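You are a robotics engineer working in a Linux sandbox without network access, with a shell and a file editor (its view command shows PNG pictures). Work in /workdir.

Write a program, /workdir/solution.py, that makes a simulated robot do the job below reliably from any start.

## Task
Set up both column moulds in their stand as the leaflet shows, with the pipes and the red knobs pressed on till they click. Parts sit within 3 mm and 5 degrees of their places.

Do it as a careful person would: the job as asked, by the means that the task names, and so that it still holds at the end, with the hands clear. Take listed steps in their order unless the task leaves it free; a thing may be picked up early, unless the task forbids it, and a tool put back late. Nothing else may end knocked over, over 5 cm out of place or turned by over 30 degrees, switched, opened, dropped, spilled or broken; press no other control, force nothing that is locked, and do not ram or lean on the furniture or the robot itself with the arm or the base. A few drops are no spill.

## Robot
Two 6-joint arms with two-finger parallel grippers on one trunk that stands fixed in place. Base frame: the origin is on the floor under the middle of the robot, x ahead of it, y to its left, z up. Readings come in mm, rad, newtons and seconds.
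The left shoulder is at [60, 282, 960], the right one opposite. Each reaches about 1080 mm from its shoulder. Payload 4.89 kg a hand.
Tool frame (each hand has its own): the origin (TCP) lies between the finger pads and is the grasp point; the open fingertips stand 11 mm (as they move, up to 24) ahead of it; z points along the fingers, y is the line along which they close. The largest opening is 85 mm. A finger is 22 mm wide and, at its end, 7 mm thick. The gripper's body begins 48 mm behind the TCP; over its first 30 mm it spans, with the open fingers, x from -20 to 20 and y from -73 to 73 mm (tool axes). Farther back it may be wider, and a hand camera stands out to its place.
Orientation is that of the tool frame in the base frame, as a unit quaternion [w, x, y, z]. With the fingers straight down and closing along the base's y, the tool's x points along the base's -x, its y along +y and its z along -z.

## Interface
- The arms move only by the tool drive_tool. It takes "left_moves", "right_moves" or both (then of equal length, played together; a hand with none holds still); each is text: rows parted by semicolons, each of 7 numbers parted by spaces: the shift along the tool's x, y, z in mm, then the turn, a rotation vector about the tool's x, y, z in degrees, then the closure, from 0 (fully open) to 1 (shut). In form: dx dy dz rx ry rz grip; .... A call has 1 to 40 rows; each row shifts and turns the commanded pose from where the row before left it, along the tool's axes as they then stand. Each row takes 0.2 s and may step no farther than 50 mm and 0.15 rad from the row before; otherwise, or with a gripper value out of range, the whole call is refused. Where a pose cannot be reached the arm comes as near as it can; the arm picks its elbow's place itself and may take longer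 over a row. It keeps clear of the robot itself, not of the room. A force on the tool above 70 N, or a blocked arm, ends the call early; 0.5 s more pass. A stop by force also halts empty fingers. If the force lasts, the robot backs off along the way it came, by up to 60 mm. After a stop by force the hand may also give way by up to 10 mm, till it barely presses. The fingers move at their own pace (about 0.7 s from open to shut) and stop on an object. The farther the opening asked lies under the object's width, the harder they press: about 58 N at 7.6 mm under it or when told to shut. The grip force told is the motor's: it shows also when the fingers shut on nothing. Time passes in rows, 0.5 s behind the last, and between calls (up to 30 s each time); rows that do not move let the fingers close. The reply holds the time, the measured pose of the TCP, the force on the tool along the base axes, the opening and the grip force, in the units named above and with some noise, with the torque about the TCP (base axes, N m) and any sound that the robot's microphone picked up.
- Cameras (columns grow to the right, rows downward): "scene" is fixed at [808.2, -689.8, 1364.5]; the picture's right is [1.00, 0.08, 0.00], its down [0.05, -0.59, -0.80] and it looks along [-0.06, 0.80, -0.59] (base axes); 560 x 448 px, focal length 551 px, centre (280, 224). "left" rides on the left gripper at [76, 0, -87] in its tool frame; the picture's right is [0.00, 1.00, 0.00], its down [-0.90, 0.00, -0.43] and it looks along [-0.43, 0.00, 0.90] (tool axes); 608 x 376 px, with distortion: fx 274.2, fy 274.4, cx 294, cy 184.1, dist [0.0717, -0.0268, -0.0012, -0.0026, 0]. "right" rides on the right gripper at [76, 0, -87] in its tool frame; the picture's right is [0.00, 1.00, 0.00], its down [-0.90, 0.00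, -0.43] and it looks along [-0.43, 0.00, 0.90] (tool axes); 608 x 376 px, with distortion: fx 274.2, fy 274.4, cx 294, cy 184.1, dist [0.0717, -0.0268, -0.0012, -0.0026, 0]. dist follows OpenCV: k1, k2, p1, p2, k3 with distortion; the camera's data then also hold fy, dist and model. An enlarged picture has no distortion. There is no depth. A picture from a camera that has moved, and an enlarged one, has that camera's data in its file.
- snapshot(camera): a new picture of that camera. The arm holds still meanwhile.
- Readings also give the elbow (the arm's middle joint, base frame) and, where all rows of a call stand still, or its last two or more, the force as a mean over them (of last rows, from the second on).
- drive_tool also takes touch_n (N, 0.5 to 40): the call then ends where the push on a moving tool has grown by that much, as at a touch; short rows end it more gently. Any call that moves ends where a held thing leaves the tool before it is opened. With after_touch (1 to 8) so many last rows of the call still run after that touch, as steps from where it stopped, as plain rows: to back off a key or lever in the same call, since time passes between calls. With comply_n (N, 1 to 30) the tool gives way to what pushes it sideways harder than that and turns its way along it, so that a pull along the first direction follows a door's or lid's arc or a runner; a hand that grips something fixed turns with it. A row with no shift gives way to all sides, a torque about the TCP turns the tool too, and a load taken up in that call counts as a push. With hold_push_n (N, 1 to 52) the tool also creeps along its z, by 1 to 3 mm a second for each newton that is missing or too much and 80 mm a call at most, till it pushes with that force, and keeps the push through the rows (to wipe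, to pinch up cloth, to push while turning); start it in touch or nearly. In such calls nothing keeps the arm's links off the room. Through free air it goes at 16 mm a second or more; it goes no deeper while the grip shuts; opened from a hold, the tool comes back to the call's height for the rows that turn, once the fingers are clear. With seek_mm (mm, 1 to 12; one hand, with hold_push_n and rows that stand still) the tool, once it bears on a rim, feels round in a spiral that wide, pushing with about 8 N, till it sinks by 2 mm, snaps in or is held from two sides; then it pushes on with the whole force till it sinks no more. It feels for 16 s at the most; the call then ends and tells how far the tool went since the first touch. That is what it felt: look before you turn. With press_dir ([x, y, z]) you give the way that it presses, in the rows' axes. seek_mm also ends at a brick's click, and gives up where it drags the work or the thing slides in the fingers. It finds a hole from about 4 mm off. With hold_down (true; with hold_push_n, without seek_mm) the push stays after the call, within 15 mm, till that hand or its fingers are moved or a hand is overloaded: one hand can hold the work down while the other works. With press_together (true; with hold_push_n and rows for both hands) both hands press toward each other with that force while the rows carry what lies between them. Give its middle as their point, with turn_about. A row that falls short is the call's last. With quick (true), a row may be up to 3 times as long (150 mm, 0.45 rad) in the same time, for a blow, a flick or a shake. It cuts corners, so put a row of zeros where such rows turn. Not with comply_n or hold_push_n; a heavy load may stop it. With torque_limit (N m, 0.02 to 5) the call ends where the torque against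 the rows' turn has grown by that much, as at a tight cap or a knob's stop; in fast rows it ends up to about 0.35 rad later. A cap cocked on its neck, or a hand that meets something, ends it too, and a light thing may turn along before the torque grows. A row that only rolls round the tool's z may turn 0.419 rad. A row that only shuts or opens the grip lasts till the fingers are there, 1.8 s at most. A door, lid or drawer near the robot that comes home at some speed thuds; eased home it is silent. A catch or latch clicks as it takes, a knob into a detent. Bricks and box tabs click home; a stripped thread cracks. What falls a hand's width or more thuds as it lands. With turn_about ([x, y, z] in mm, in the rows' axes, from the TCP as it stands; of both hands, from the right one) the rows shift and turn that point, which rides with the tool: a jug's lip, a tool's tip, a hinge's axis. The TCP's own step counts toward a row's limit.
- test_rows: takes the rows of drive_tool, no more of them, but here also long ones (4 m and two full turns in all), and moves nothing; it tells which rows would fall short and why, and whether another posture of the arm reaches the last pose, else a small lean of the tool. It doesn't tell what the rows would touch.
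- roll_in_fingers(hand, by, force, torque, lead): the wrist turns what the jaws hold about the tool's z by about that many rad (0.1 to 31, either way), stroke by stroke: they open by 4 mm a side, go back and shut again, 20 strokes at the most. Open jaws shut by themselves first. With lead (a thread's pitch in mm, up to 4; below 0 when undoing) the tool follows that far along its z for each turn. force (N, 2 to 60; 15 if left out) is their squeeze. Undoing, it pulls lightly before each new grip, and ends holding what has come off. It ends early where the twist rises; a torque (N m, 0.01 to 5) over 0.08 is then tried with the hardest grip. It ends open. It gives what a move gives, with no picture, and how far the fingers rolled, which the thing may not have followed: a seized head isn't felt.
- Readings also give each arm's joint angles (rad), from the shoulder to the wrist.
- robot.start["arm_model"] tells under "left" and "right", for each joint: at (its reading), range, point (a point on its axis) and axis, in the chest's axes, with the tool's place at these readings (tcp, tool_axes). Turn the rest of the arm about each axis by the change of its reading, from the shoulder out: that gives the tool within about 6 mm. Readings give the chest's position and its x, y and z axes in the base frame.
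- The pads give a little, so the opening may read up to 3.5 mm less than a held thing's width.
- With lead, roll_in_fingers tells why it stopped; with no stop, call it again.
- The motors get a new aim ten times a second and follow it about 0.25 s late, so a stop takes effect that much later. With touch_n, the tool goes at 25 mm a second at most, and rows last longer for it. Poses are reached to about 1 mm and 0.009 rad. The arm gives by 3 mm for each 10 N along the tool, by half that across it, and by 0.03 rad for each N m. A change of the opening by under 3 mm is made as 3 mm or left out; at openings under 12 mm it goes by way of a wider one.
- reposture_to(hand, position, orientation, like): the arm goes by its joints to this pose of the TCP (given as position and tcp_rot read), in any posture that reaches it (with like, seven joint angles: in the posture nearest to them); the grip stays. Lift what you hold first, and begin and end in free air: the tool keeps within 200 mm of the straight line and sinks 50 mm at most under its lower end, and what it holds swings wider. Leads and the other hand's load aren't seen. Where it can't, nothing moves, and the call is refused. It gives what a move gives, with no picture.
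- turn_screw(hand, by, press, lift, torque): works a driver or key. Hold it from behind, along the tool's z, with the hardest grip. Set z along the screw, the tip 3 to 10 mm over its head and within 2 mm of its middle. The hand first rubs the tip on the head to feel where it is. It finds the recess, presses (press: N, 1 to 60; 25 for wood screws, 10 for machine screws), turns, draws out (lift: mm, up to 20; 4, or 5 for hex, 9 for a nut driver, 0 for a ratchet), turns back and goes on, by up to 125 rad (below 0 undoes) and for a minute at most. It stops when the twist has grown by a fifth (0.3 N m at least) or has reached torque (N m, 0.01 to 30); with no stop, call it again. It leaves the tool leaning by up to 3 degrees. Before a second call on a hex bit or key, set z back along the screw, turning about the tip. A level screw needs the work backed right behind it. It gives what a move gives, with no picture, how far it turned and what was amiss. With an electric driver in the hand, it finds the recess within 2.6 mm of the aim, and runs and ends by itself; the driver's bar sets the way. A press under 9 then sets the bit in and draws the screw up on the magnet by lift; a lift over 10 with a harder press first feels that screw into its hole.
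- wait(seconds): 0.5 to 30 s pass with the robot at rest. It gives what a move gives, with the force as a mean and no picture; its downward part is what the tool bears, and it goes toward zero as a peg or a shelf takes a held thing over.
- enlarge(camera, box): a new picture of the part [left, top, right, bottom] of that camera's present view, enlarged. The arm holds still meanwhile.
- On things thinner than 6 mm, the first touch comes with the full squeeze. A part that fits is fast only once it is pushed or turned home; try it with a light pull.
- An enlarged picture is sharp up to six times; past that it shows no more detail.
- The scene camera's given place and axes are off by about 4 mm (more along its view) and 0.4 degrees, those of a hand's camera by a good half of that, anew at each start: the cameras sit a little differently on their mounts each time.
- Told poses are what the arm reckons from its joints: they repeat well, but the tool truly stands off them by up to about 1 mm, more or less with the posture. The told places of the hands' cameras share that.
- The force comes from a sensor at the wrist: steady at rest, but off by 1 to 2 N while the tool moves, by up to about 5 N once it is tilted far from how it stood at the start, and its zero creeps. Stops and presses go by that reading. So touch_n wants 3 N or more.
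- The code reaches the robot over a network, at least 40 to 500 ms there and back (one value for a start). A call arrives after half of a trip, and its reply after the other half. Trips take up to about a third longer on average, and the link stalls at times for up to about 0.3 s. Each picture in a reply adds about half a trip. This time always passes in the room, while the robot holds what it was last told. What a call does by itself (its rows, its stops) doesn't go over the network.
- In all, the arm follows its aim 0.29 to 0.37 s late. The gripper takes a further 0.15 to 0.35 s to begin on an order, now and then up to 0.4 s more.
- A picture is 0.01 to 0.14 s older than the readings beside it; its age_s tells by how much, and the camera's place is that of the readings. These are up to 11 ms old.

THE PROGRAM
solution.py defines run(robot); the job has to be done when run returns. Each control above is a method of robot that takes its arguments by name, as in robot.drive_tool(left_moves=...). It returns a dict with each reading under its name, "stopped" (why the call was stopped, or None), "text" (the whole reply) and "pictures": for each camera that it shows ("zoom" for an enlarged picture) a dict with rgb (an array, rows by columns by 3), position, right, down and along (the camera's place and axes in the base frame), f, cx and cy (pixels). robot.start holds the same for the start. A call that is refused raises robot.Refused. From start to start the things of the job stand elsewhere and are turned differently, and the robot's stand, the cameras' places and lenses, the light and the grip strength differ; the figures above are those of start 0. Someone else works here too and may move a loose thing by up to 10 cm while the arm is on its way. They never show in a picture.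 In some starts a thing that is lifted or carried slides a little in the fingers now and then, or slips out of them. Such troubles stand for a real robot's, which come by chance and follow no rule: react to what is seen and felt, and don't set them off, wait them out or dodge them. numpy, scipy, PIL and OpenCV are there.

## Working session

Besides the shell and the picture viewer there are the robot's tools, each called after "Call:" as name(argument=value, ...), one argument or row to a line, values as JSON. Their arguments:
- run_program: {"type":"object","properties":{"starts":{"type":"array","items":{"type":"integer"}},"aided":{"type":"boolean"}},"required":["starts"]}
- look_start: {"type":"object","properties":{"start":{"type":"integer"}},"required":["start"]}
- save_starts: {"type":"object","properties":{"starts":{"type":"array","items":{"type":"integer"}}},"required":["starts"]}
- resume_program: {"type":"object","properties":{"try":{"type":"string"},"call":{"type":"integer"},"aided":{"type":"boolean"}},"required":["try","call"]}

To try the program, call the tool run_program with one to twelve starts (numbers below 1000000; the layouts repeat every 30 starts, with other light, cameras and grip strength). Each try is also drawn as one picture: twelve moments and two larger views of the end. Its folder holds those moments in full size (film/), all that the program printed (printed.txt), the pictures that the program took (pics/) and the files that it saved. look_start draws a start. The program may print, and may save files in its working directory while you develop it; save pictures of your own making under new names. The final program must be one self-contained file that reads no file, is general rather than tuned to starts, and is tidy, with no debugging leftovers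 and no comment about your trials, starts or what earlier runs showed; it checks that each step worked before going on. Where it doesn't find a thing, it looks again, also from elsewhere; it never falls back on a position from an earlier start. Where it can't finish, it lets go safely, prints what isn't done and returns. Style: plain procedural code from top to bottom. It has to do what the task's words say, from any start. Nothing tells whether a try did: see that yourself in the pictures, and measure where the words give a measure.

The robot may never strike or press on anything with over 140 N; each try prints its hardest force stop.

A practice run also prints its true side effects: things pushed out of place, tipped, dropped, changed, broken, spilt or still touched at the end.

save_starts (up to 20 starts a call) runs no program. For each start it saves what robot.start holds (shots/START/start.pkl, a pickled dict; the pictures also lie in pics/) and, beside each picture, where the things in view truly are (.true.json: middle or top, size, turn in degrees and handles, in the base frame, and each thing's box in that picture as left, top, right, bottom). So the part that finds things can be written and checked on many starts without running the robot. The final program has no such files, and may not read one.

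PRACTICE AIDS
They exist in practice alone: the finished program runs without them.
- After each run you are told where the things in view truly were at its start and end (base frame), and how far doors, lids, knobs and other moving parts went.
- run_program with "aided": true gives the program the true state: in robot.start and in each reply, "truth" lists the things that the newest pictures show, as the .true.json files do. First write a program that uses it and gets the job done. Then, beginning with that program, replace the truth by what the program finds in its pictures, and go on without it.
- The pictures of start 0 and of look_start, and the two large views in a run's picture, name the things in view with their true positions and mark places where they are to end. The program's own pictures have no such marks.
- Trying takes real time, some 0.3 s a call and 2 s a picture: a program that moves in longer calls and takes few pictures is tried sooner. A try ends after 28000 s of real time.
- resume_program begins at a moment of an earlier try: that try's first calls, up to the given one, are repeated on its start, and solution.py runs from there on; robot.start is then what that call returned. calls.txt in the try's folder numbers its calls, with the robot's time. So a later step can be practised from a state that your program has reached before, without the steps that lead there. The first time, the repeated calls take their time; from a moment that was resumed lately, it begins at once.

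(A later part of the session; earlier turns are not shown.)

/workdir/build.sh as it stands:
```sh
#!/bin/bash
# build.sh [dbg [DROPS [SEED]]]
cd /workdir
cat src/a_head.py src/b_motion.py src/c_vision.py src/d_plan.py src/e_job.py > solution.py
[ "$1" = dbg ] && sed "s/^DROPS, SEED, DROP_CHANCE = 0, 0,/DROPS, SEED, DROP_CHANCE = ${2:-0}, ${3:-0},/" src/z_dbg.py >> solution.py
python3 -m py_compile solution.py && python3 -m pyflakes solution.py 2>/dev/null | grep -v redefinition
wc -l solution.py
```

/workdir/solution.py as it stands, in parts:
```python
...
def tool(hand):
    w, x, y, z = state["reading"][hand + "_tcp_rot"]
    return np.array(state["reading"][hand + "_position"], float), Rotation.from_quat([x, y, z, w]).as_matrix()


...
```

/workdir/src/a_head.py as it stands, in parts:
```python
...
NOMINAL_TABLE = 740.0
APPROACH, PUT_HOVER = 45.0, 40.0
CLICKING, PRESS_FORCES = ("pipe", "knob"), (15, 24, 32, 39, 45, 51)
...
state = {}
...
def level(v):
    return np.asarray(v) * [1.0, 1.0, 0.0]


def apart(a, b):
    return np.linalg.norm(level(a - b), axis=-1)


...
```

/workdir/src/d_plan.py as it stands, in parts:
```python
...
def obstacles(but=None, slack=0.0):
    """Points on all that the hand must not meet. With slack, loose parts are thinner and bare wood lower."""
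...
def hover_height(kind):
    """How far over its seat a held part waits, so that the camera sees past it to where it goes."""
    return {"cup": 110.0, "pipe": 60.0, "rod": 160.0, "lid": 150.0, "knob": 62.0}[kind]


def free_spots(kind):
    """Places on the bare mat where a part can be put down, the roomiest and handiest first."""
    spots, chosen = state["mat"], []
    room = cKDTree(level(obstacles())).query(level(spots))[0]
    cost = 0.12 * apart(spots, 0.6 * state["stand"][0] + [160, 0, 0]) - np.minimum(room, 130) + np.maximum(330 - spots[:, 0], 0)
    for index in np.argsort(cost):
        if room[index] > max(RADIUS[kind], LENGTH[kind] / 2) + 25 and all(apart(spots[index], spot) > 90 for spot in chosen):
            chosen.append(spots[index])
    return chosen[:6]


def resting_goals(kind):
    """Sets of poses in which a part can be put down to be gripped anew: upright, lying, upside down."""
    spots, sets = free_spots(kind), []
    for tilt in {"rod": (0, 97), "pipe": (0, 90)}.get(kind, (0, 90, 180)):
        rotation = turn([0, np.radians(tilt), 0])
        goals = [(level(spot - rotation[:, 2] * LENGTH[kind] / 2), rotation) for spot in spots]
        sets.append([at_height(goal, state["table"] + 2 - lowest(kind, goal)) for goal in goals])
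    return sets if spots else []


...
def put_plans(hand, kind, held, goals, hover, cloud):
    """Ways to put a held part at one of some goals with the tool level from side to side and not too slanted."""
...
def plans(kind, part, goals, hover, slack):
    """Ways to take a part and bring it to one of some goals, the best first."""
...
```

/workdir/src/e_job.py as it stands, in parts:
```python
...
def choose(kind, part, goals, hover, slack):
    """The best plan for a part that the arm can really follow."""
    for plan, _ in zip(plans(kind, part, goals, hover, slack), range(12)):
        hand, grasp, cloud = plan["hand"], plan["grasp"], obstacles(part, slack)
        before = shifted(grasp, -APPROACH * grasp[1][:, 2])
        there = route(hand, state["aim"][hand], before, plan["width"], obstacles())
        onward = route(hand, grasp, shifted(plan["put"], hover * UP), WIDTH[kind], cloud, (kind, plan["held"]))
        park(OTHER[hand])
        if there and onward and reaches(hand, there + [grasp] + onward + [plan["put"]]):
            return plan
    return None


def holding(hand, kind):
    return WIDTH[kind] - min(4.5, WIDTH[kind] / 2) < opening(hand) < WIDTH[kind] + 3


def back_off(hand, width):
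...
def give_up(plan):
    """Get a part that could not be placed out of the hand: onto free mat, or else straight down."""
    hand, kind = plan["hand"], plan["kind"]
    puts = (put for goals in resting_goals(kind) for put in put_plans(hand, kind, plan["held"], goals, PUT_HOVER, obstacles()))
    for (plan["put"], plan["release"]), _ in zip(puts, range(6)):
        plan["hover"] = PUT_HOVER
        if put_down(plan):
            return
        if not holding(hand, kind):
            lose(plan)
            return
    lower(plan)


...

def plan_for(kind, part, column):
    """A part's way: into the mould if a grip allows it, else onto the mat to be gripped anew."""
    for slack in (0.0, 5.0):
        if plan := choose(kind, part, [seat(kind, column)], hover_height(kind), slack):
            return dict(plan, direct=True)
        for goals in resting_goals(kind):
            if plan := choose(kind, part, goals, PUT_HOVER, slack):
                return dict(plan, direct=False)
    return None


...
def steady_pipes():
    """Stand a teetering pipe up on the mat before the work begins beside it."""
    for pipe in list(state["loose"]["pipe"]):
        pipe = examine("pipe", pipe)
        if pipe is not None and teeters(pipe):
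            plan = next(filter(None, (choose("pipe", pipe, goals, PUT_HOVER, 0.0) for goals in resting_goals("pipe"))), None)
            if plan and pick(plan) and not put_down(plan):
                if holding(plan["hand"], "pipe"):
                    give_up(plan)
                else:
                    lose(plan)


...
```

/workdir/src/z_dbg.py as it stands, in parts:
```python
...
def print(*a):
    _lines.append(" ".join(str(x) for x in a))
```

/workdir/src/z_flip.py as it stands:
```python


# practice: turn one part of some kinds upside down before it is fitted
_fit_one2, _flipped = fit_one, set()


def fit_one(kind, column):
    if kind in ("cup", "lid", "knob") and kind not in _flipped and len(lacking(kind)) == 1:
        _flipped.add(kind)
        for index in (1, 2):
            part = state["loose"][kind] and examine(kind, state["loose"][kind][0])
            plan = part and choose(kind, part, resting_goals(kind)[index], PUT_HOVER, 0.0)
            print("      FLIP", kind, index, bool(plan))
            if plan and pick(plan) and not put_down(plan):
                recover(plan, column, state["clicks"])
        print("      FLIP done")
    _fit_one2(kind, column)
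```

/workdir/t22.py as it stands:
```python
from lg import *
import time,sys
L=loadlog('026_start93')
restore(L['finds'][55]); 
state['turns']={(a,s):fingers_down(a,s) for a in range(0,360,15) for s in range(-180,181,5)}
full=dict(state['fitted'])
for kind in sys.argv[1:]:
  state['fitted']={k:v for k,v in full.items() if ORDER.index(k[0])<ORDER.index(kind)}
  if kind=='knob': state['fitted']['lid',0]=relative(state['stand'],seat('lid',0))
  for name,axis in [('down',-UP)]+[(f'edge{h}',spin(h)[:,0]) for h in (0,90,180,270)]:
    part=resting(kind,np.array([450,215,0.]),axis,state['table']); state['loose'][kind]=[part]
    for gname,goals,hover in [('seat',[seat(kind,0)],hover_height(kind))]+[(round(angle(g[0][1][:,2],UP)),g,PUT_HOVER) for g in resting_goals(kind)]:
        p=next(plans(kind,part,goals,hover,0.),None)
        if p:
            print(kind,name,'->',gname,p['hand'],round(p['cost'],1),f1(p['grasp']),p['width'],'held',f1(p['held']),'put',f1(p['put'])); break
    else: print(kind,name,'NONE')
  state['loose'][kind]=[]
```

```bash
cd /workdir && for s in 102 106; do echo "== $s"; grep -n -B3 -A3 -E "NOROUTE|NOREACH|pick\(\) -> False" runs/029_start$s/trace.txt | grep -v "      #" | cut -c1-260 | head -60; done
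```

```text
== 102
39-228 put_down() -> True [0s]
40-235 survey(cup,[614.9,339.5,767.5],0) -> [<[628.7,361.3,769.0] z[-1.0,0.01,-0.0]>] [2s]
41-242 survey(cup,[616.2,361.4,769.0],0) -> [<[628.5,361.7,770.2] z[-1.0,0.01,-0.0]>] [2s]
42:      NOROUTE left <[624.9,365.0,782.5] z[-0.57,-0.21,-0.79]> <[482.0,-377.9,802.9] z[0.79,-0.21,-0.57]>
43:      NOROUTE left <[626.0,364.8,781.7] z[-0.64,-0.19,-0.74]> <[484.0,-375.2,803.9] z[0.66,-0.38,-0.64]>
44-242 choose(cup,40.00,0.00) -> plan(left cup c41.8 w76.0 g<[627.9,361.7,780.2] z[-0.76,0.01,-0.64]> held<[-8.0,0.0,6.0] z[0.64,0.0,0.77]> put<[485.7,-376.2,765.9] z[0.56,-0.32,-0.77]>) [3s]
45-      FLIP cup 2 True
--
183-685  secure(lid,1) -> None [1s]
184-685 fit_one(lid,1) -> None [5s]
185-690 survey(lid,[405.1,-136.9,758.2],0) -> [<[405.7,-137.0,749.5] z[0.0,-0.0,1.0]>] [7s]
186:      NOROUTE right <[403.7,-143.8,773.6] z[0.14,0.48,-0.87]> <[370.4,203.5,816.5] z[0.22,-0.84,-0.5]>
187:      NOROUTE right <[405.5,-144.0,773.6] z[0.01,0.5,-0.87]> <[370.4,203.5,816.5] z[0.22,-0.84,-0.5]>
188:      NOROUTE right <[407.3,-143.9,773.6] z[-0.12,0.49,-0.86]> <[370.4,203.5,816.5] z[0.22,-0.84,-0.5]>
189:      NOROUTE right <[409.0,-143.2,773.6] z[-0.24,0.44,-0.87]> <[370.4,203.5,816.5] z[0.22,-0.84,-0.5]>
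190:      NOROUTE right <[400.8,-131.9,773.6] z[0.34,-0.36,-0.87]> <[370.4,203.5,816.5] z[0.22,-0.84,-0.5]>
191:      NOROUTE right <[410.5,-142.1,773.6] z[-0.34,0.37,-0.87]> <[370.4,203.5,816.5] z[0.22,-0.84,-0.5]>
192:      NOROUTE right <[411.7,-140.7,773.6] z[-0.43,0.26,-0.87]> <[370.4,203.5,816.5] z[0.22,-0.84,-0.5]>
193:      NOROUTE right <[412.4,-139.0,773.6] z[-0.48,0.14,-0.87]> <[370.4,203.5,816.5] z[0.22,-0.84,-0.5]>
194:      NOROUTE right <[412.7,-137.2,773.6] z[-0.5,0.02,-0.87]> <[370.4,203.5,816.5] z[0.22,-0.84,-0.5]>
195:      NOROUTE right <[410.8,-132.2,773.6] z[-0.36,-0.34,-0.87]> <[370.4,203.5,816.5] z[0.22,-0.84,-0.5]>
196:      NOROUTE right <[403.4,-144.7,773.0] z[0.16,0.55,-0.82]> <[386.9,196.1,817.5] z[-0.71,-0.41,-0.57]>
197:      NOROUTE right <[405.5,-145.1,773.0] z[0.02,0.58,-0.82]> <[386.9,196.1,817.5] z[-0.71,-0.41,-0.57]>
198-690 choose(lid,40.00,0.00) -> None [5s]
199-      FLIP lid 1 False
200-706 survey(lid,[405.7,-137.0,758.5],0) -> [<[405.3,-136.7,749.7] z[0.0,-0.0,1.0]>] [8s]
--
244-841  secure(knob,1) -> None [0s]
245-841 fit_one(knob,1) -> None [4s]
246-847 survey(knob,[311.7,-96.0,759.8],0) -> [<[312.0,-96.1,749.4] z[-0.0,-0.0,1.0]>] [6s]
247:      NOROUTE right <[314.6,-107.5,778.0] z[-0.13,0.56,-0.82]> <[411.4,193.4,805.1] z[-0.79,-0.21,-0.57]>
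248:      NOROUTE right <[317.4,-106.5,778.0] z[-0.27,0.51,-0.82]> <[411.4,193.4,805.1] z[-0.79,-0.21,-0.57]>
249:      NOROUTE right <[319.9,-104.7,778.0] z[-0.39,0.42,-0.82]> <[411.4,193.4,805.1] z[-0.79,-0.21,-0.57]>
250:      NOROUTE right <[321.9,-102.4,778.0] z[-0.48,0.31,-0.82]> <[411.4,193.4,805.1] z[-0.79,-0.21,-0.57]>
251:      NOROUTE right <[323.1,-99.6,778.0] z[-0.55,0.17,-0.82]> <[411.4,193.4,805.1] z[-0.79,-0.21,-0.57]>
252:      NOROUTE right <[323.6,-96.6,778.0] z[-0.57,0.02,-0.82]> <[411.4,193.4,805.1] z[-0.79,-0.21,-0.57]>
253:      NOROUTE right <[314.9,-108.9,776.9] z[-0.14,0.63,-0.77]> <[408.7,197.1,806.5] z[-0.66,-0.38,-0.64]>
254:      NOROUTE right <[318.1,-107.7,776.9] z[-0.3,0.57,-0.77]> <[408.7,197.1,806.5] z[-0.66,-0.38,-0.64]>
255:      NOROUTE right <[315.0,-109.2,781.5] z[-0.13,0.56,-0.82]> <[414.7,194.3,806.8] z[-0.79,-0.21,-0.57]>
256-862 choose(knob,40.00,0.00) -> plan(left knob c10.6 w42.0 g<[323.6,-96.6,778.0] z[-0.57,0.02,-0.82]> held<[6.9,0.0,30.1] z[-0.57,-0.0,-0.82]> put<[409.6,180.0,765.1] z[-0.71,0.41,-0.57]>) [5s]
257-      FLIP knob 1 True
== 106
10-127 teeters(<[416.4,289.2,774.1] z[0.02,1.0,0.01]>) -> False [0s]
11-133 survey(pipe,[438.5,439.3,776.9],0) -> [<[490.1,417.9,773.4] z[-0.92,0.39,0.0]>,<[416.1,288.6,775.2] z[0.03,1.0,-0.02]>] [1s]
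12-133 teeters(<[490.1,417.9,773.4] z[-0.92,0.39,0.0]>) -> False [0s]
13:      NOREACH left <[264.4,412.2,998.9] z[0.0,0.0,-1.0]> left hand would fall short: row 1 (row 1: the arm would meet the robot's body; short by 3.0 mm and 0.0 rad; no clear posture reaches the last pose from here; it does with
14-143  survey(cup,[322.2,343.2,754.7],0) -> [<[322.0,340.4,749.7] z[-0.0,0.0,1.0]>,<[299.7,432.3,749.6] z[0.0,-0.0,1.0]>] [3s]
15-143  choose(cup,110.00,0.00) -> plan(left cup c1.7 w76.0 g<[324.5,339.8,783.6] z[-0.17,0.04,-0.99]> held<[-3.3,0.0,33.8] z[0.17,-0.0,-0.98]> put<[517.6,101.3,782.2] z[-0.17,0.04,-0.98]>) [0s]
17:150  pick() -> False [0s]
18-150 fit_one(cup,1) -> None [4s]
19-156  survey(cup,[322.0,340.4,762.2],1) -> [<[297.7,358.2,749.3] z[0.0,0.0,1.0]>,<[299.7,432.4,749.2] z[-0.0,-0.0,1.0]>] [3s]
20-163  survey(cup,[297.7,358.2,761.8],1) -> [<[297.8,358.3,749.7] z[-0.0,-0.0,1.0]>,<[299.7,432.4,749.8] z[-0.0,-0.0,1.0]>] [2s]
--
236-859  secure(knob,1) -> None [0s]
237-859 fit_one(knob,1) -> None [3s]
238-864 survey(knob,[478.4,-136.4,761.9],0) -> [<[478.5,-136.3,751.4] z[-0.0,0.0,1.0]>] [7s]
239:      NOROUTE right <[469.8,-141.6,781.0] z[0.43,0.26,-0.87]> <[366.1,234.5,804.5] z[-0.84,-0.22,-0.5]>
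240:      NOROUTE right <[471.5,-143.6,781.0] z[0.35,0.36,-0.87]> <[366.1,234.5,804.5] z[-0.84,-0.22,-0.5]>
241:      NOROUTE right <[468.7,-139.1,781.0] z[0.48,0.14,-0.87]> <[366.1,234.5,804.5] z[-0.84,-0.22,-0.5]>
242:      NOROUTE right <[473.6,-145.2,781.0] z[0.24,0.44,-0.87]> <[366.1,234.5,804.5] z[-0.84,-0.22,-0.5]>
243:      NOROUTE right <[468.3,-136.5,781.0] z[0.5,0.01,-0.87]> <[366.1,234.5,804.5] z[-0.84,-0.22,-0.5]>
244:      NOROUTE right <[476.1,-146.1,781.0] z[0.12,0.48,-0.87]> <[366.1,234.5,804.5] z[-0.84,-0.22,-0.5]>
245:      NOROUTE right <[468.6,-133.9,781.0] z[0.49,-0.12,-0.87]> <[366.1,234.5,804.5] z[-0.84,-0.22,-0.5]>
246:      NOROUTE right <[478.7,-146.4,781.0] z[-0.01,0.5,-0.87]> <[366.1,234.5,804.5] z[-0.84,-0.22,-0.5]>
247:      NOROUTE right <[469.6,-131.4,781.0] z[0.44,-0.24,-0.87]> <[366.1,234.5,804.5] z[-0.84,-0.22,-0.5]>
248:      NOROUTE right <[481.3,-146.0,781.0] z[-0.14,0.48,-0.87]> <[366.1,234.5,804.5] z[-0.84,-0.22,-0.5]>
249:      NOROUTE right <[471.1,-129.3,781.0] z[0.36,-0.35,-0.87]> <[366.1,234.5,804.5] z[-0.84,-0.22,-0.5]>
250:      NOROUTE right <[483.7,-145.0,781.0] z[-0.26,0.43,-0.87]> <[366.1,234.5,804.5] z[-0.84,-0.22,-0.5]>
251-864 choose(knob,40.00,0.00) -> None [5s]
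252-      FLIP knob 1 False
253-881 survey(knob,[478.5,-136.3,762.4],0) -> [<[478.6,-136.3,751.3] z[-0.0,-0.0,1.0]>] [7s]
```

```bash
cd /workdir && for s in 100 104 105 120 122; do echo "== $s $(grep -c 'pick() -> True' runs/029_start$s/trace.txt) picks"; grep -n -E "left the tool|thud|STOP" runs/029_start$s/trace.txt | cut -c1-200 | head -8; done; grep -n -E "track_stand|find_stand" runs/029_start100/trace.txt | awk '{print $1,$2,$3,$6,$7,$8}' | awk '!s[substr($5,1,3) substr($4,1,3)]++' | head -20
```

```text
== 100 61 picks
631:      drive right {} at [642.0,-166.0,869.3] off [0.0,-0.4,1.3] F[-1.1, 0.1, 0.5] op 40.7 stopped in row 18 (right hand): the held thing left the tool
1267:      drive right {} at [550.7,-76.0,870.8] off [198.3,-194.3,-28.0] F[-0.8, -0.6, 0.9] op 40.7 stopped in row 10 (right hand): the held thing left the tool
2129:      drive right {} at [614.0,-138.8,870.2] off [-27.7,26.6,1.8] F[-1.4, -1.2, 1.9] op 40.7 stopped in row 15 (right hand): the held thing left the tool
2393:      drive right {} at [513.2,0.5,870.0] off [-8.5,6.0,1.1] F[-1.1, -1.8, 4.6] op 42.1 stopped in row 9 (right hand): the held thing left the tool;
3063:      drive right {} at [493.3,-16.7,876.0] off [161.6,-173.8,-22.9] F[-0.4, -1.5, 1.4] op 41.0 stopped in row 12 (right hand): the held thing left the tool
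== 104 62 picks
544:      drive left {} at [490.5,156.7,884.7] off [73.2,86.0,-14.2] F[-0.4, -0.2, 0.0] op 41.2 stopped in row 13 (left hand): the held thing left the tool;
888:      drive left {} at [629.5,321.4,873.0] off [0.3,-0.3,-0.3] F[-1.2, -0.8, 0.6] op 40.5 stopped in row 15 (left hand): the held thing left the tool;
2660:      drive left {} at [571.8,254.1,875.9] off [-56.9,-67.3,8.6] F[-0.7, 0.4, -0.1] op 40.5 stopped in row 10 (left hand): the held thing left the tool;
2677:      drive left {} at [503.1,166.0,851.1] off [89.3,91.9,-45.6] F[-0.2, 0.8, -0.2] op 41.5 stopped in row 12 (left hand): the held thing left the tool;
3143:      drive left {} at [540.1,279.4,874.3] off [-19.0,-32.2,4.5] F[-1.2, -0.2, 0.3] op 41.2 stopped in row 10 (left hand): the held thing left the tool;
3227:      drive left {} at [612.9,303.0,871.0] off [-16.4,-18.4,3.2] F[-0.8, -0.3, 0.4] op 38.8 stopped in row 13 (left hand): the held thing left the tool;
4209:      drive left {} at [535.0,209.8,875.7] off [117.5,139.2,-23.2] F[0.9, 0.5, 0.4] op 41.2 stopped in row 10 (left hand): the held thing left the tool;
== 105 39 picks
3047:      drive right {} at [393.7,107.8,897.8] off [-4.7,-10.8,-2.0] F[-0.1, 0.1, 0.2] op 41.6 stopped in row 13 (right hand): the held thing left the tool
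== 120 50 picks
1261:      drive left {} at [634.7,-91.4,868.8] off [-0.5,0.3,0.6] F[1.6, -0.5, 0.0] op 40.8 stopped in row 18 (left hand): the held thing left the tool;
2909:       4483.0 heard: thud
2910:      drive left {} at [655.2,-109.4,995.9] off [0.6,2.3,129.8] F[1.6, -0.5, -0.2] op 41.2 stopped in row 18 (left hand): the held thing left the tool;
2913:       4484.5 heard: thud
== 122 63 picks
1:44 find_stand() -> [2s]  
21: #3 track_stand at [401.7,134.8,760.1] d[0.1,-0.0,-0.0]
133:567 find_stand() -> [0s]  
134:567 refind_stand() ->   
1020: #596 track_stand at [399.8,136.3,759.6] d[-0.3,-0.1,-0.0]
1256:2596 find_stand() -> [1s]  
2525: #1476 track_stand at [383.2,160.8,759.8] d[-0.9,1.7,-0.1]
```

```bash
cd /workdir && sed -n 2380,2530p runs/029_start100/trace.txt | grep -v "measure_held" | cut -c1-250 | head -70; grep -n "track_stand" runs/029_start100/trace.txt | awk '{print $1,$7}' | awk -F'[][,]' '{k=int($2/3) "_" int($3/3)} k!=p{print; p=k}' | tail -12
```

```text
      #1393 track_part cup [v968] at [349.9,116.1,746.8] d[-1.4,-2.0,-0.1] a0.4 sup 0.50 merit 0.63
      drive right {'touch_n': 4} at [350.1,114.8,861.4] off [0.1,-0.6,25.6] F[-1.2, -1.3, 2.7] op 50.0 stopped in row 5 (right hand): the force on the tool changed
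4871   carry() -> True [0s]
      #1400 track_stand stand [v970,v971] at [399.9,136.2,759.7] d[-0.2,-0.3,0.0] a0.0 sup 0.88 merit 0.00
      #1401 track_part cup [v971] at [349.9,115.9,746.8] d[0.2,0.0,-0.1] a0.4 sup 0.49 merit 0.60
4871  insert() -> False [1s]
      drive right {} at [513.2,0.5,870.0] off [-8.5,6.0,1.1] F[-1.1, -1.8, 4.6] op 42.1 stopped in row 9 (right hand): the held thing left the tool;
4876     carry() -> False [0s]
4876    put_down() -> False [0s]
4880    lose() -> <[512.9,0.9,740.1] z[0.0,0.0,1.0]> [0s]
4880   give_up() -> None [0s]
4891    find_stand() -> <[401.7,134.7,759.2] z[0.0,0.0,1.0]> [0s]
4891   refind_stand() -> True [1s]
      #1402 track_stand stand [v975,v977] at [401.2,136.5,759.8] d[-0.4,1.8,0.1] a0.0 sup 0.82 merit 0.00
      #1403 is_seated cup [v976,v978] at [351.8,118.1,747.7] d[-0.6,-0.3,-0.1] a0.2 sup 0.54 merit 0.75
4907   is_seated(right,cup,0) -> True [0s]
4907  recover(0) -> None [1s]
4907 fit_one(pipe,0) -> None [3s]
4921  survey(pipe,[512.9,0.9,795.1],0) -> [<[453.8,35.2,745.0] z[-0.0,-0.01,1.0]>] [2s]
4930  survey(pipe,[453.8,34.9,800.0],0) -> [<[453.9,35.0,740.8] z[0.0,0.0,1.0]>] [3s]
4930  choose(pipe,60.00,0.00) -> plan(left pipe c3.2 w68.0 g<[453.9,35.1,827.8] z[-0.0,-0.0,-1.0]> held<[0.0,0.0,87.1] z[0.0,0.0,-1.0]> put<[352.5,118.4,838.8] z[0.0,-0.0,-1.0]>) [0s]
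      #1404 pick pipe [v987] at [453.8,35.0,740.9] d[-0.1,-0.1,0.1] a0.1 sup 0.64 merit 0.75
4948  pick() -> True [0s]
4953   carry() -> True [0s]
      #1411 track_stand stand [v988,v989] at [401.9,134.7,759.7] d[0.6,-1.8,-0.0] a0.0 sup 0.75 merit 0.00
      #1412 track_part cup [v989] at [352.2,116.6,747.6] d[-0.3,0.5,-0.1] a0.2 sup 0.59 merit 0.75
      drive left {'touch_n': 4} at [352.5,116.7,860.7] off [0.1,0.1,25.4] F[0.2, 1.2, -0.8] op 50.0 stopped in row 5 (left hand): the force on the tool changed 
4966   carry() -> True [0s]
      #1419 track_stand stand [v991,v992] at [401.7,135.1,759.7] d[-0.1,0.4,-0.0] a0.0 sup 0.78 merit 0.00
      #1420 track_part cup [v992] at [352.6,116.4,747.6] d[0.4,-0.6,0.0] a0.7 sup 0.62 merit 0.81
      drive left {'touch_n': 4} at [352.4,116.4,860.8] off [0.0,-0.2,25.7] F[0.3, 1.1, -0.4] op 50.0 stopped in row 4 (left hand): the force on the tool changed 
4978   carry() -> True [0s]
      #1427 track_stand stand [v994,v995] at [401.8,135.0,759.7] d[0.1,-0.0,-0.0] a0.0 sup 0.81 merit 0.00
      #1428 track_part cup [v995] at [352.9,116.2,747.7] d[0.1,-0.1,0.1] a0.5 sup 0.62 merit 0.81
      drive left {'touch_n': 4} at [353.6,115.4,861.0] off [0.2,-0.4,25.7] F[0.5, 1.2, -0.8] op 50.0 stopped in row 6 (left hand): the force on the tool changed 
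4991   carry() -> True [0s]
      #1435 track_stand stand [v997,v998] at [401.7,135.3,759.7] d[-0.1,0.2,0.0] a0.0 sup 0.80 merit 0.00
      #1436 track_part cup [v998] at [352.9,116.4,747.8] d[0.0,0.0,0.1] a0.3 sup 0.62 merit 0.83
      drive left {'touch_n': 4} at [351.6,117.1,861.0] off [0.3,-0.3,25.9] F[0.6, 1.4, -0.5] op 50.0 stopped in row 5 (left hand): the force on the tool changed 
5004   carry() -> True [0s]
      #1443 track_stand stand [v1000,v1001] at [401.8,135.3,759.7] d[0.0,-0.0,-0.0] a0.0 sup 0.80 merit 0.00
      #1444 track_part cup [v1001] at [353.0,116.3,747.8] d[0.1,-0.1,0.0] a0.3 sup 0.63 merit 0.78
      drive left {'touch_n': 4} at [352.8,117.5,860.8] off [-0.1,-0.2,25.6] F[0.0, 1.2, -0.1] op 50.0 stopped in row 5 (left hand): the force on the tool changed 
5016   carry() -> True [0s]
      #1451 track_stand stand [v1003,v1004] at [401.8,135.0,759.8] d[0.0,-0.3,0.1] a0.0 sup 0.79 merit 0.00
      #1452 track_part cup [v1004] at [353.2,116.2,747.9] d[0.0,0.1,0.1] a0.2 sup 0.63 merit 0.84
      drive left {'touch_n': 4} at [352.5,115.6,860.9] off [0.7,0.1,25.5] F[-0.2, 0.8, -0.3] op 50.0 stopped in row 5 (left hand): the force on the tool changed 
5027  insert() -> False [2s]
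5032     carry() -> True [0s]
      drive left {'touch_n': 4} at [631.5,-166.1,828.2] off [-0.1,-0.6,8.5] F[-0.1, 1.4, 0.4] op 50.0 stopped in row 28 (left hand): the force on the tool changed
5044    put_down() -> True [0s]
5044   give_up() -> None [0s]
5053    find_stand() -> <[401.8,134.6,758.9] z[0.0,0.0,1.0]> [0s]
5053   refind_stand() -> True [0s]
      #1459 track_stand stand [v1009,v1011] at [401.6,134.7,759.8] d[-0.2,0.1,0.1] a0.0 sup 0.80 merit 0.00
      #1460 is_seated cup [v1010,v1012] at [352.5,116.5,747.4] d[-0.3,0.0,-0.4] a0.1 sup 0.46 merit 0.65
5060   is_seated(left,cup,0) -> True [0s]
5060  recover(0) -> None [1s]
5060 fit_one(pipe,0) -> None [9s]
5073  survey(pipe,[631.4,-165.7,796.7],0) -> [<[631.1,-164.0,740.1] z[0.0,0.0,1.0]>] [1s]
5073  choose(pipe,60.00,0.00) -> plan(right pipe c3.7 w68.0 g<[631.2,-163.8,827.2] z[-0.0,-0.0,-1.0]> held<[-0.0,0.0,87.1] z[-0.0,0.0,-1.0]> put<[352.8,116.5,838.9] z[0.0,-0.0,-1.0]>) [0s]
      #1461 pick pipe [v1017] at [631.2,-163.9,739.9] d[-0.0,-0.1,-0.2] a0.2 sup 0.70 merit 0.87
5089  pick() -> True [0s]
      drive right {} at [354.2,115.6,899.9] off [1.4,-0.9,1.0] F[4.1, -7.7, 2.8] op 49.3 fell short
5098   carry() -> True [0s]
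      #1468 track_stand stand [v1018,v1019] at [400.1,136.0,759.8] d[-1.5,1.3,-0.0] a0.0 sup 0.08 merit 0.00
      #1469 track_part cup [v1019] at [353.2,117.7,747.4] d[0.7,1.2,0.0] a0.1 sup 0.12 merit 0.04
5098  insert() -> False [0s]
      drive right {} at [520.9,-5.2,902.5] off [-1.0,1.3,-5.1] F[-0.1, -1.9, 1.2] op 49.3 fell short
5106     carry() -> True [0s]
21: [401.7,134.8,760.1]
62: [400.9,136.8,760.0]
82: [401.0,134.8,759.8]
108: [401.8,135.2,759.9]
135: [401.5,134.5,760.1]
152: [400.2,136.6,760.1]
2418: [401.9,134.7,759.7]
2429: [401.7,135.1,759.7]
2490: [401.6,134.7,759.8]
2508: [400.1,136.0,759.8]
2525: [383.2,160.8,759.8]
3082: [384.0,159.0,759.8]
```

```bash
cd /workdir && sed -n 2498,2528p runs/029_start100/trace.txt | cut -c1-200; grep -h -E "measure_held" runs/0[12]*/trace.txt | awk '/#/{k=$3; m=$NF; split($7,a,/[][,]/); if(m>b){b=m; z=a[4]; l=$0}; next} {print k, l; b=-1}' | awk '{print}' | python3 -c "
import sys,re,collections
# best merit fit per measure_held call: report kind only
c=collections.Counter(l.split()[0] for l in sys.stdin); print(c)"
```

```text
5089  pick() -> True [0s]
      drive right {} at [354.2,115.6,899.9] off [1.4,-0.9,1.0] F[4.1, -7.7, 2.8] op 49.3 fell short
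5098   carry() -> True [0s]
      #1462 measure_held pipe [v1020] at [346.4,109.4,811.5] d[-0.7,-0.4,-1.3] a9.3 sup 0.41 merit 0.42
      #1463 measure_held pipe [v1020] at [349.0,110.4,803.1] d[-0.7,-0.8,-1.3] a6.4 sup 0.40 merit 0.42
      #1464 measure_held pipe [v1020] at [350.6,111.0,797.7] d[0.9,-0.3,1.4] a6.3 sup 0.39 merit 0.40
      #1465 measure_held pipe [v1020] at [357.4,113.7,775.7] d[1.7,-0.9,-12.4] a2.6 sup 0.64 merit 0.64
      #1466 measure_held pipe [v1020] at [357.7,113.9,774.1] d[1.9,-0.8,-6.0] a2.7 sup 0.66 merit 0.67
      #1467 measure_held pipe [v1020] at [357.7,113.9,774.0] d[1.9,-0.8,1.9] a2.7 sup 0.66 merit 0.67
5098   measure_held() -> True [0s]
      #1468 track_stand stand [v1018,v1019] at [400.1,136.0,759.8] d[-1.5,1.3,-0.0] a0.0 sup 0.08 merit 0.00
      #1469 track_part cup [v1019] at [353.2,117.7,747.4] d[0.7,1.2,0.0] a0.1 sup 0.12 merit 0.04
5098  insert() -> False [0s]
      drive right {} at [520.9,-5.2,902.5] off [-1.0,1.3,-5.1] F[-0.1, -1.9, 1.2] op 49.3 fell short
5106     carry() -> True [0s]
      #1470 measure_held pipe [v1021] at [521.3,-4.5,781.9] d[-0.4,0.3,0.1] a0.1 sup 0.65 merit 0.83
      #1471 measure_held pipe [v1021] at [521.3,-4.6,781.9] d[-0.4,0.3,8.0] a0.1 sup 0.65 merit 0.83
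      #1472 measure_held pipe [v1021] at [522.4,-4.3,777.4] d[0.1,0.4,11.5] a0.8 sup 0.47 merit 0.71
      #1473 measure_held pipe [v1021] at [521.2,-4.6,760.1] d[-0.4,0.3,2.3] a0.1 sup 0.28 merit 0.44
      #1474 measure_held pipe [v1021] at [521.2,-4.6,752.1] d[-0.4,0.3,2.3] a0.1 sup 0.27 merit 0.41
      #1475 measure_held pipe [v1021] at [521.4,-4.4,741.0] d[-0.3,0.3,-0.9] a0.3 sup 0.23 merit 0.36
5106     measure_held() -> True [0s]
      drive right {'touch_n': 4} at [522.4,-7.5,865.9] off [0.0,-0.9,8.0] F[-0.9, -1.8, 2.7] op 49.3 stopped in row 30 (right hand): the force on the tool change
5119    put_down() -> True [0s]
5119   give_up() -> None [0s]
5130    find_stand() -> <[384.1,159.1,759.0] z[0.0,0.0,1.0]> [0s]
5130   refind_stand() -> True [0s]
      #1476 track_stand stand [v1024,v1026] at [383.2,160.8,759.8] d[-0.9,1.7,-0.1] a0.0 sup 0.84 merit 0.00
      #1477 is_seated cup [v1025,v1027] at [331.3,157.2,747.0] d[-0.1,-0.0,-0.8] a0.1 sup 0.53 merit 0.74
5146   is_seated(right,cup,0) -> True [0s]
5146  recover(0) -> None [1s]
Counter({'pipe': 1885, 'lid': 186, 'cup': 166, 'rod': 124, 'knob': 119})
```

```bash
cd /workdir && python3 - <<'E'
def sub(f,pairs):
    s=open(f).read()
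    for a,b in pairs:
        assert s.count(a)==1,(f,a,s.count(a))
        s=s.replace(a,b)
    open(f,'w').write(s)
sub('src/d_plan.py',[
('"pipe": 60.0, "rod": 160.0','"pipe": 70.0, "rod": 160.0'),
('''def free_spots(kind):
    """Places on the bare mat where a part can be put down, the roomiest and handiest first."""
    spots, chosen = state["mat"], []
    room = cKDTree(level(obstacles())).query(level(spots))[0]
    cost = 0.12 * apart(spots, 0.6 * state["stand"][0] + [160, 0, 0]) - np.minimum(room, 130) + np.maximum(330 - spots[:, 0], 0)
''','''def free_spots(kind, near):
    """Places on the bare mat where a part can be put down, the roomiest and handiest first."""
    spots, chosen = state["mat"], []
    room = cKDTree(level(obstacles())).query(level(spots))[0]
    mat_round = cKDTree(spots).query_ball_point(spots, 40, return_length=True)
    cost = 0.12 * apart(spots, 0.6 * state["stand"][0] + [160, 0, 0]) + 0.08 * apart(spots, near)
    cost += np.maximum(330 - spots[:, 0], 0) - np.minimum(room, 130) - 0.5 * mat_round
'''),
('def resting_goals(kind):','def resting_goals(kind, near):'),
('spots, sets = free_spots(kind), []','spots, sets = free_spots(kind, near), []'),
])
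sub('src/e_job.py',[
('''    for plan, _ in zip(plans(kind, part, goals, hover, slack), range(12)):
        hand, grasp, cloud = plan["hand"], plan["grasp"], obstacles(part, slack)
''','''    failed = []
    for plan in plans(kind, part, goals, hover, slack):
        if sum(put is plan["put"] for put in failed) >= 4:
            continue
        hand, grasp, cloud = plan["hand"], plan["grasp"], obstacles(part, slack)
'''),
('''            return plan
    return None


def holding''','''            return plan
        failed.append(plan["put"])
        if len(failed) == 20:
            break
    return None


def holding'''),
('''    puts = (put for goals in resting_goals(kind) for put in put_plans(hand, kind, plan["held"], goals, PUT_HOVER, obstacles()))
''','''    puts = (put for goals in resting_goals(kind, tool(hand)[0])
            for put in put_plans(hand, kind, plan["held"], goals, PUT_HOVER, obstacles()))
'''),
('''        for goals in resting_goals(kind):
            if plan := choose(kind, part, goals, PUT_HOVER, slack):
                return dict(plan, direct=False)
''','''        if plan := way_to_mat(kind, part, slack):
            return dict(plan, direct=False)
'''),
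('''def plan_for(kind, part, column):''','''def way_to_mat(kind, part, slack):
    return next(filter(None, (choose(kind, part, goals, PUT_HOVER, slack) for goals in resting_goals(kind, part[0]))), None)


def plan_for(kind, part, column):'''),
('''            plan = next(filter(None, (choose("pipe", pipe, goals, PUT_HOVER, 0.0) for goals in resting_goals("pipe"))), None)
''','''            plan = way_to_mat("pipe", pipe, 0.0)
'''),
])
sub('src/a_head.py',[('APPROACH, PUT_HOVER = 45.0, 40.0','APPROACH, PUT_HOVER = 45.0, 46.0')])
sub('src/z_flip.py',[('resting_goals(kind)[index]','resting_goals(kind, part[0])[index]')])
E
sed -i 's/resting_goals(kind)\]/resting_goals(kind,part[0])]/' t22.py; python3 t22.py cup lid | cut -c1-200; ./build.sh dbg && cat src/z_flip.py >> solution.py
```

```text
cup down -> 90 left 36.7 [460.3, 209.0, 762.4] [-0.66, 0.38, -0.64] 76.0 held [9.6, 0.0, 7.5] [-0.77, 0.0, 0.64] put [599.7, 233.8, 782.9] [0.62, -0.17, -0.77]
cup edge0 -> seat left 10.6 [472.0, 215.0, 780.2] [-0.77, 0.0, -0.64] 76.0 held [13.5, 0.0, 33.6] [-0.64, 0.0, -0.77] put [447.2, 25.8, 782.1] [0.64, 0.0, -0.77]
cup edge90 -> seat left 11.2 [450.0, 237.0, 780.2] [-0.0, -0.77, -0.64] 76.0 held [13.5, 0.0, 33.6] [-0.64, 0.0, -0.77] put [447.2, 25.8, 782.1] [0.64, 0.0, -0.77]
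cup edge180 -> 0 right 12.7 [434.9, 215.0, 781.3] [0.57, 0.0, -0.82] 76.0 held [-15.6, 0.0, 26.0] [0.82, -0.0, -0.57] put [609.4, 218.9, 769.6] [0.0, 0.82, -0.57]
cup edge270 -> seat left 10.8 [450.0, 193.0, 780.2] [0.0, 0.77, -0.64] 76.0 held [13.5, 0.0, 33.6] [-0.64, 0.0, -0.77] put [447.2, 25.8, 782.1] [0.64, 0.0, -0.77]
lid down -> 90 left 37.0 [456.4, 211.3, 762.6] [-0.71, 0.41, -0.57] 74.0 held [0.4, 0.0, 8.8] [-0.82, 0.0, 0.57] put [596.1, 234.8, 777.4] [0.55, -0.15, -0.82]
lid edge0 -> seat left 9.1 [462.9, 215.0, 777.9] [-0.71, 0.0, -0.71] 74.0 held [8.5, 0.0, 22.5] [-0.71, 0.0, -0.71] put [449.8, 30.8, 876.6] [0.61, -0.35, -0.71]
lid edge90 -> seat left 9.6 [450.0, 227.9, 777.9] [-0.0, -0.71, -0.71] 74.0 held [8.5, 0.0, 22.5] [-0.71, 0.0, -0.71] put [449.8, 30.8, 876.6] [0.61, -0.35, -0.71]
lid edge180 -> seat left 10.6 [440.0, 215.0, 780.1] [0.5, -0.0, -0.87] 74.0 held [10.4, 0.0, 20.1] [-0.87, 0.0, -0.5] put [449.8, 34.4, 873.7] [0.61, -0.61, -0.5]
lid edge270 -> seat left 9.5 [450.0, 203.9, 779.5] [0.0, 0.57, -0.82] 74.0 held [9.8, 0.0, 20.9] [-0.82, 0.0, -0.57] put [448.5, 31.6, 874.7] [0.71, -0.41, -0.57]
1866 solution.py
```

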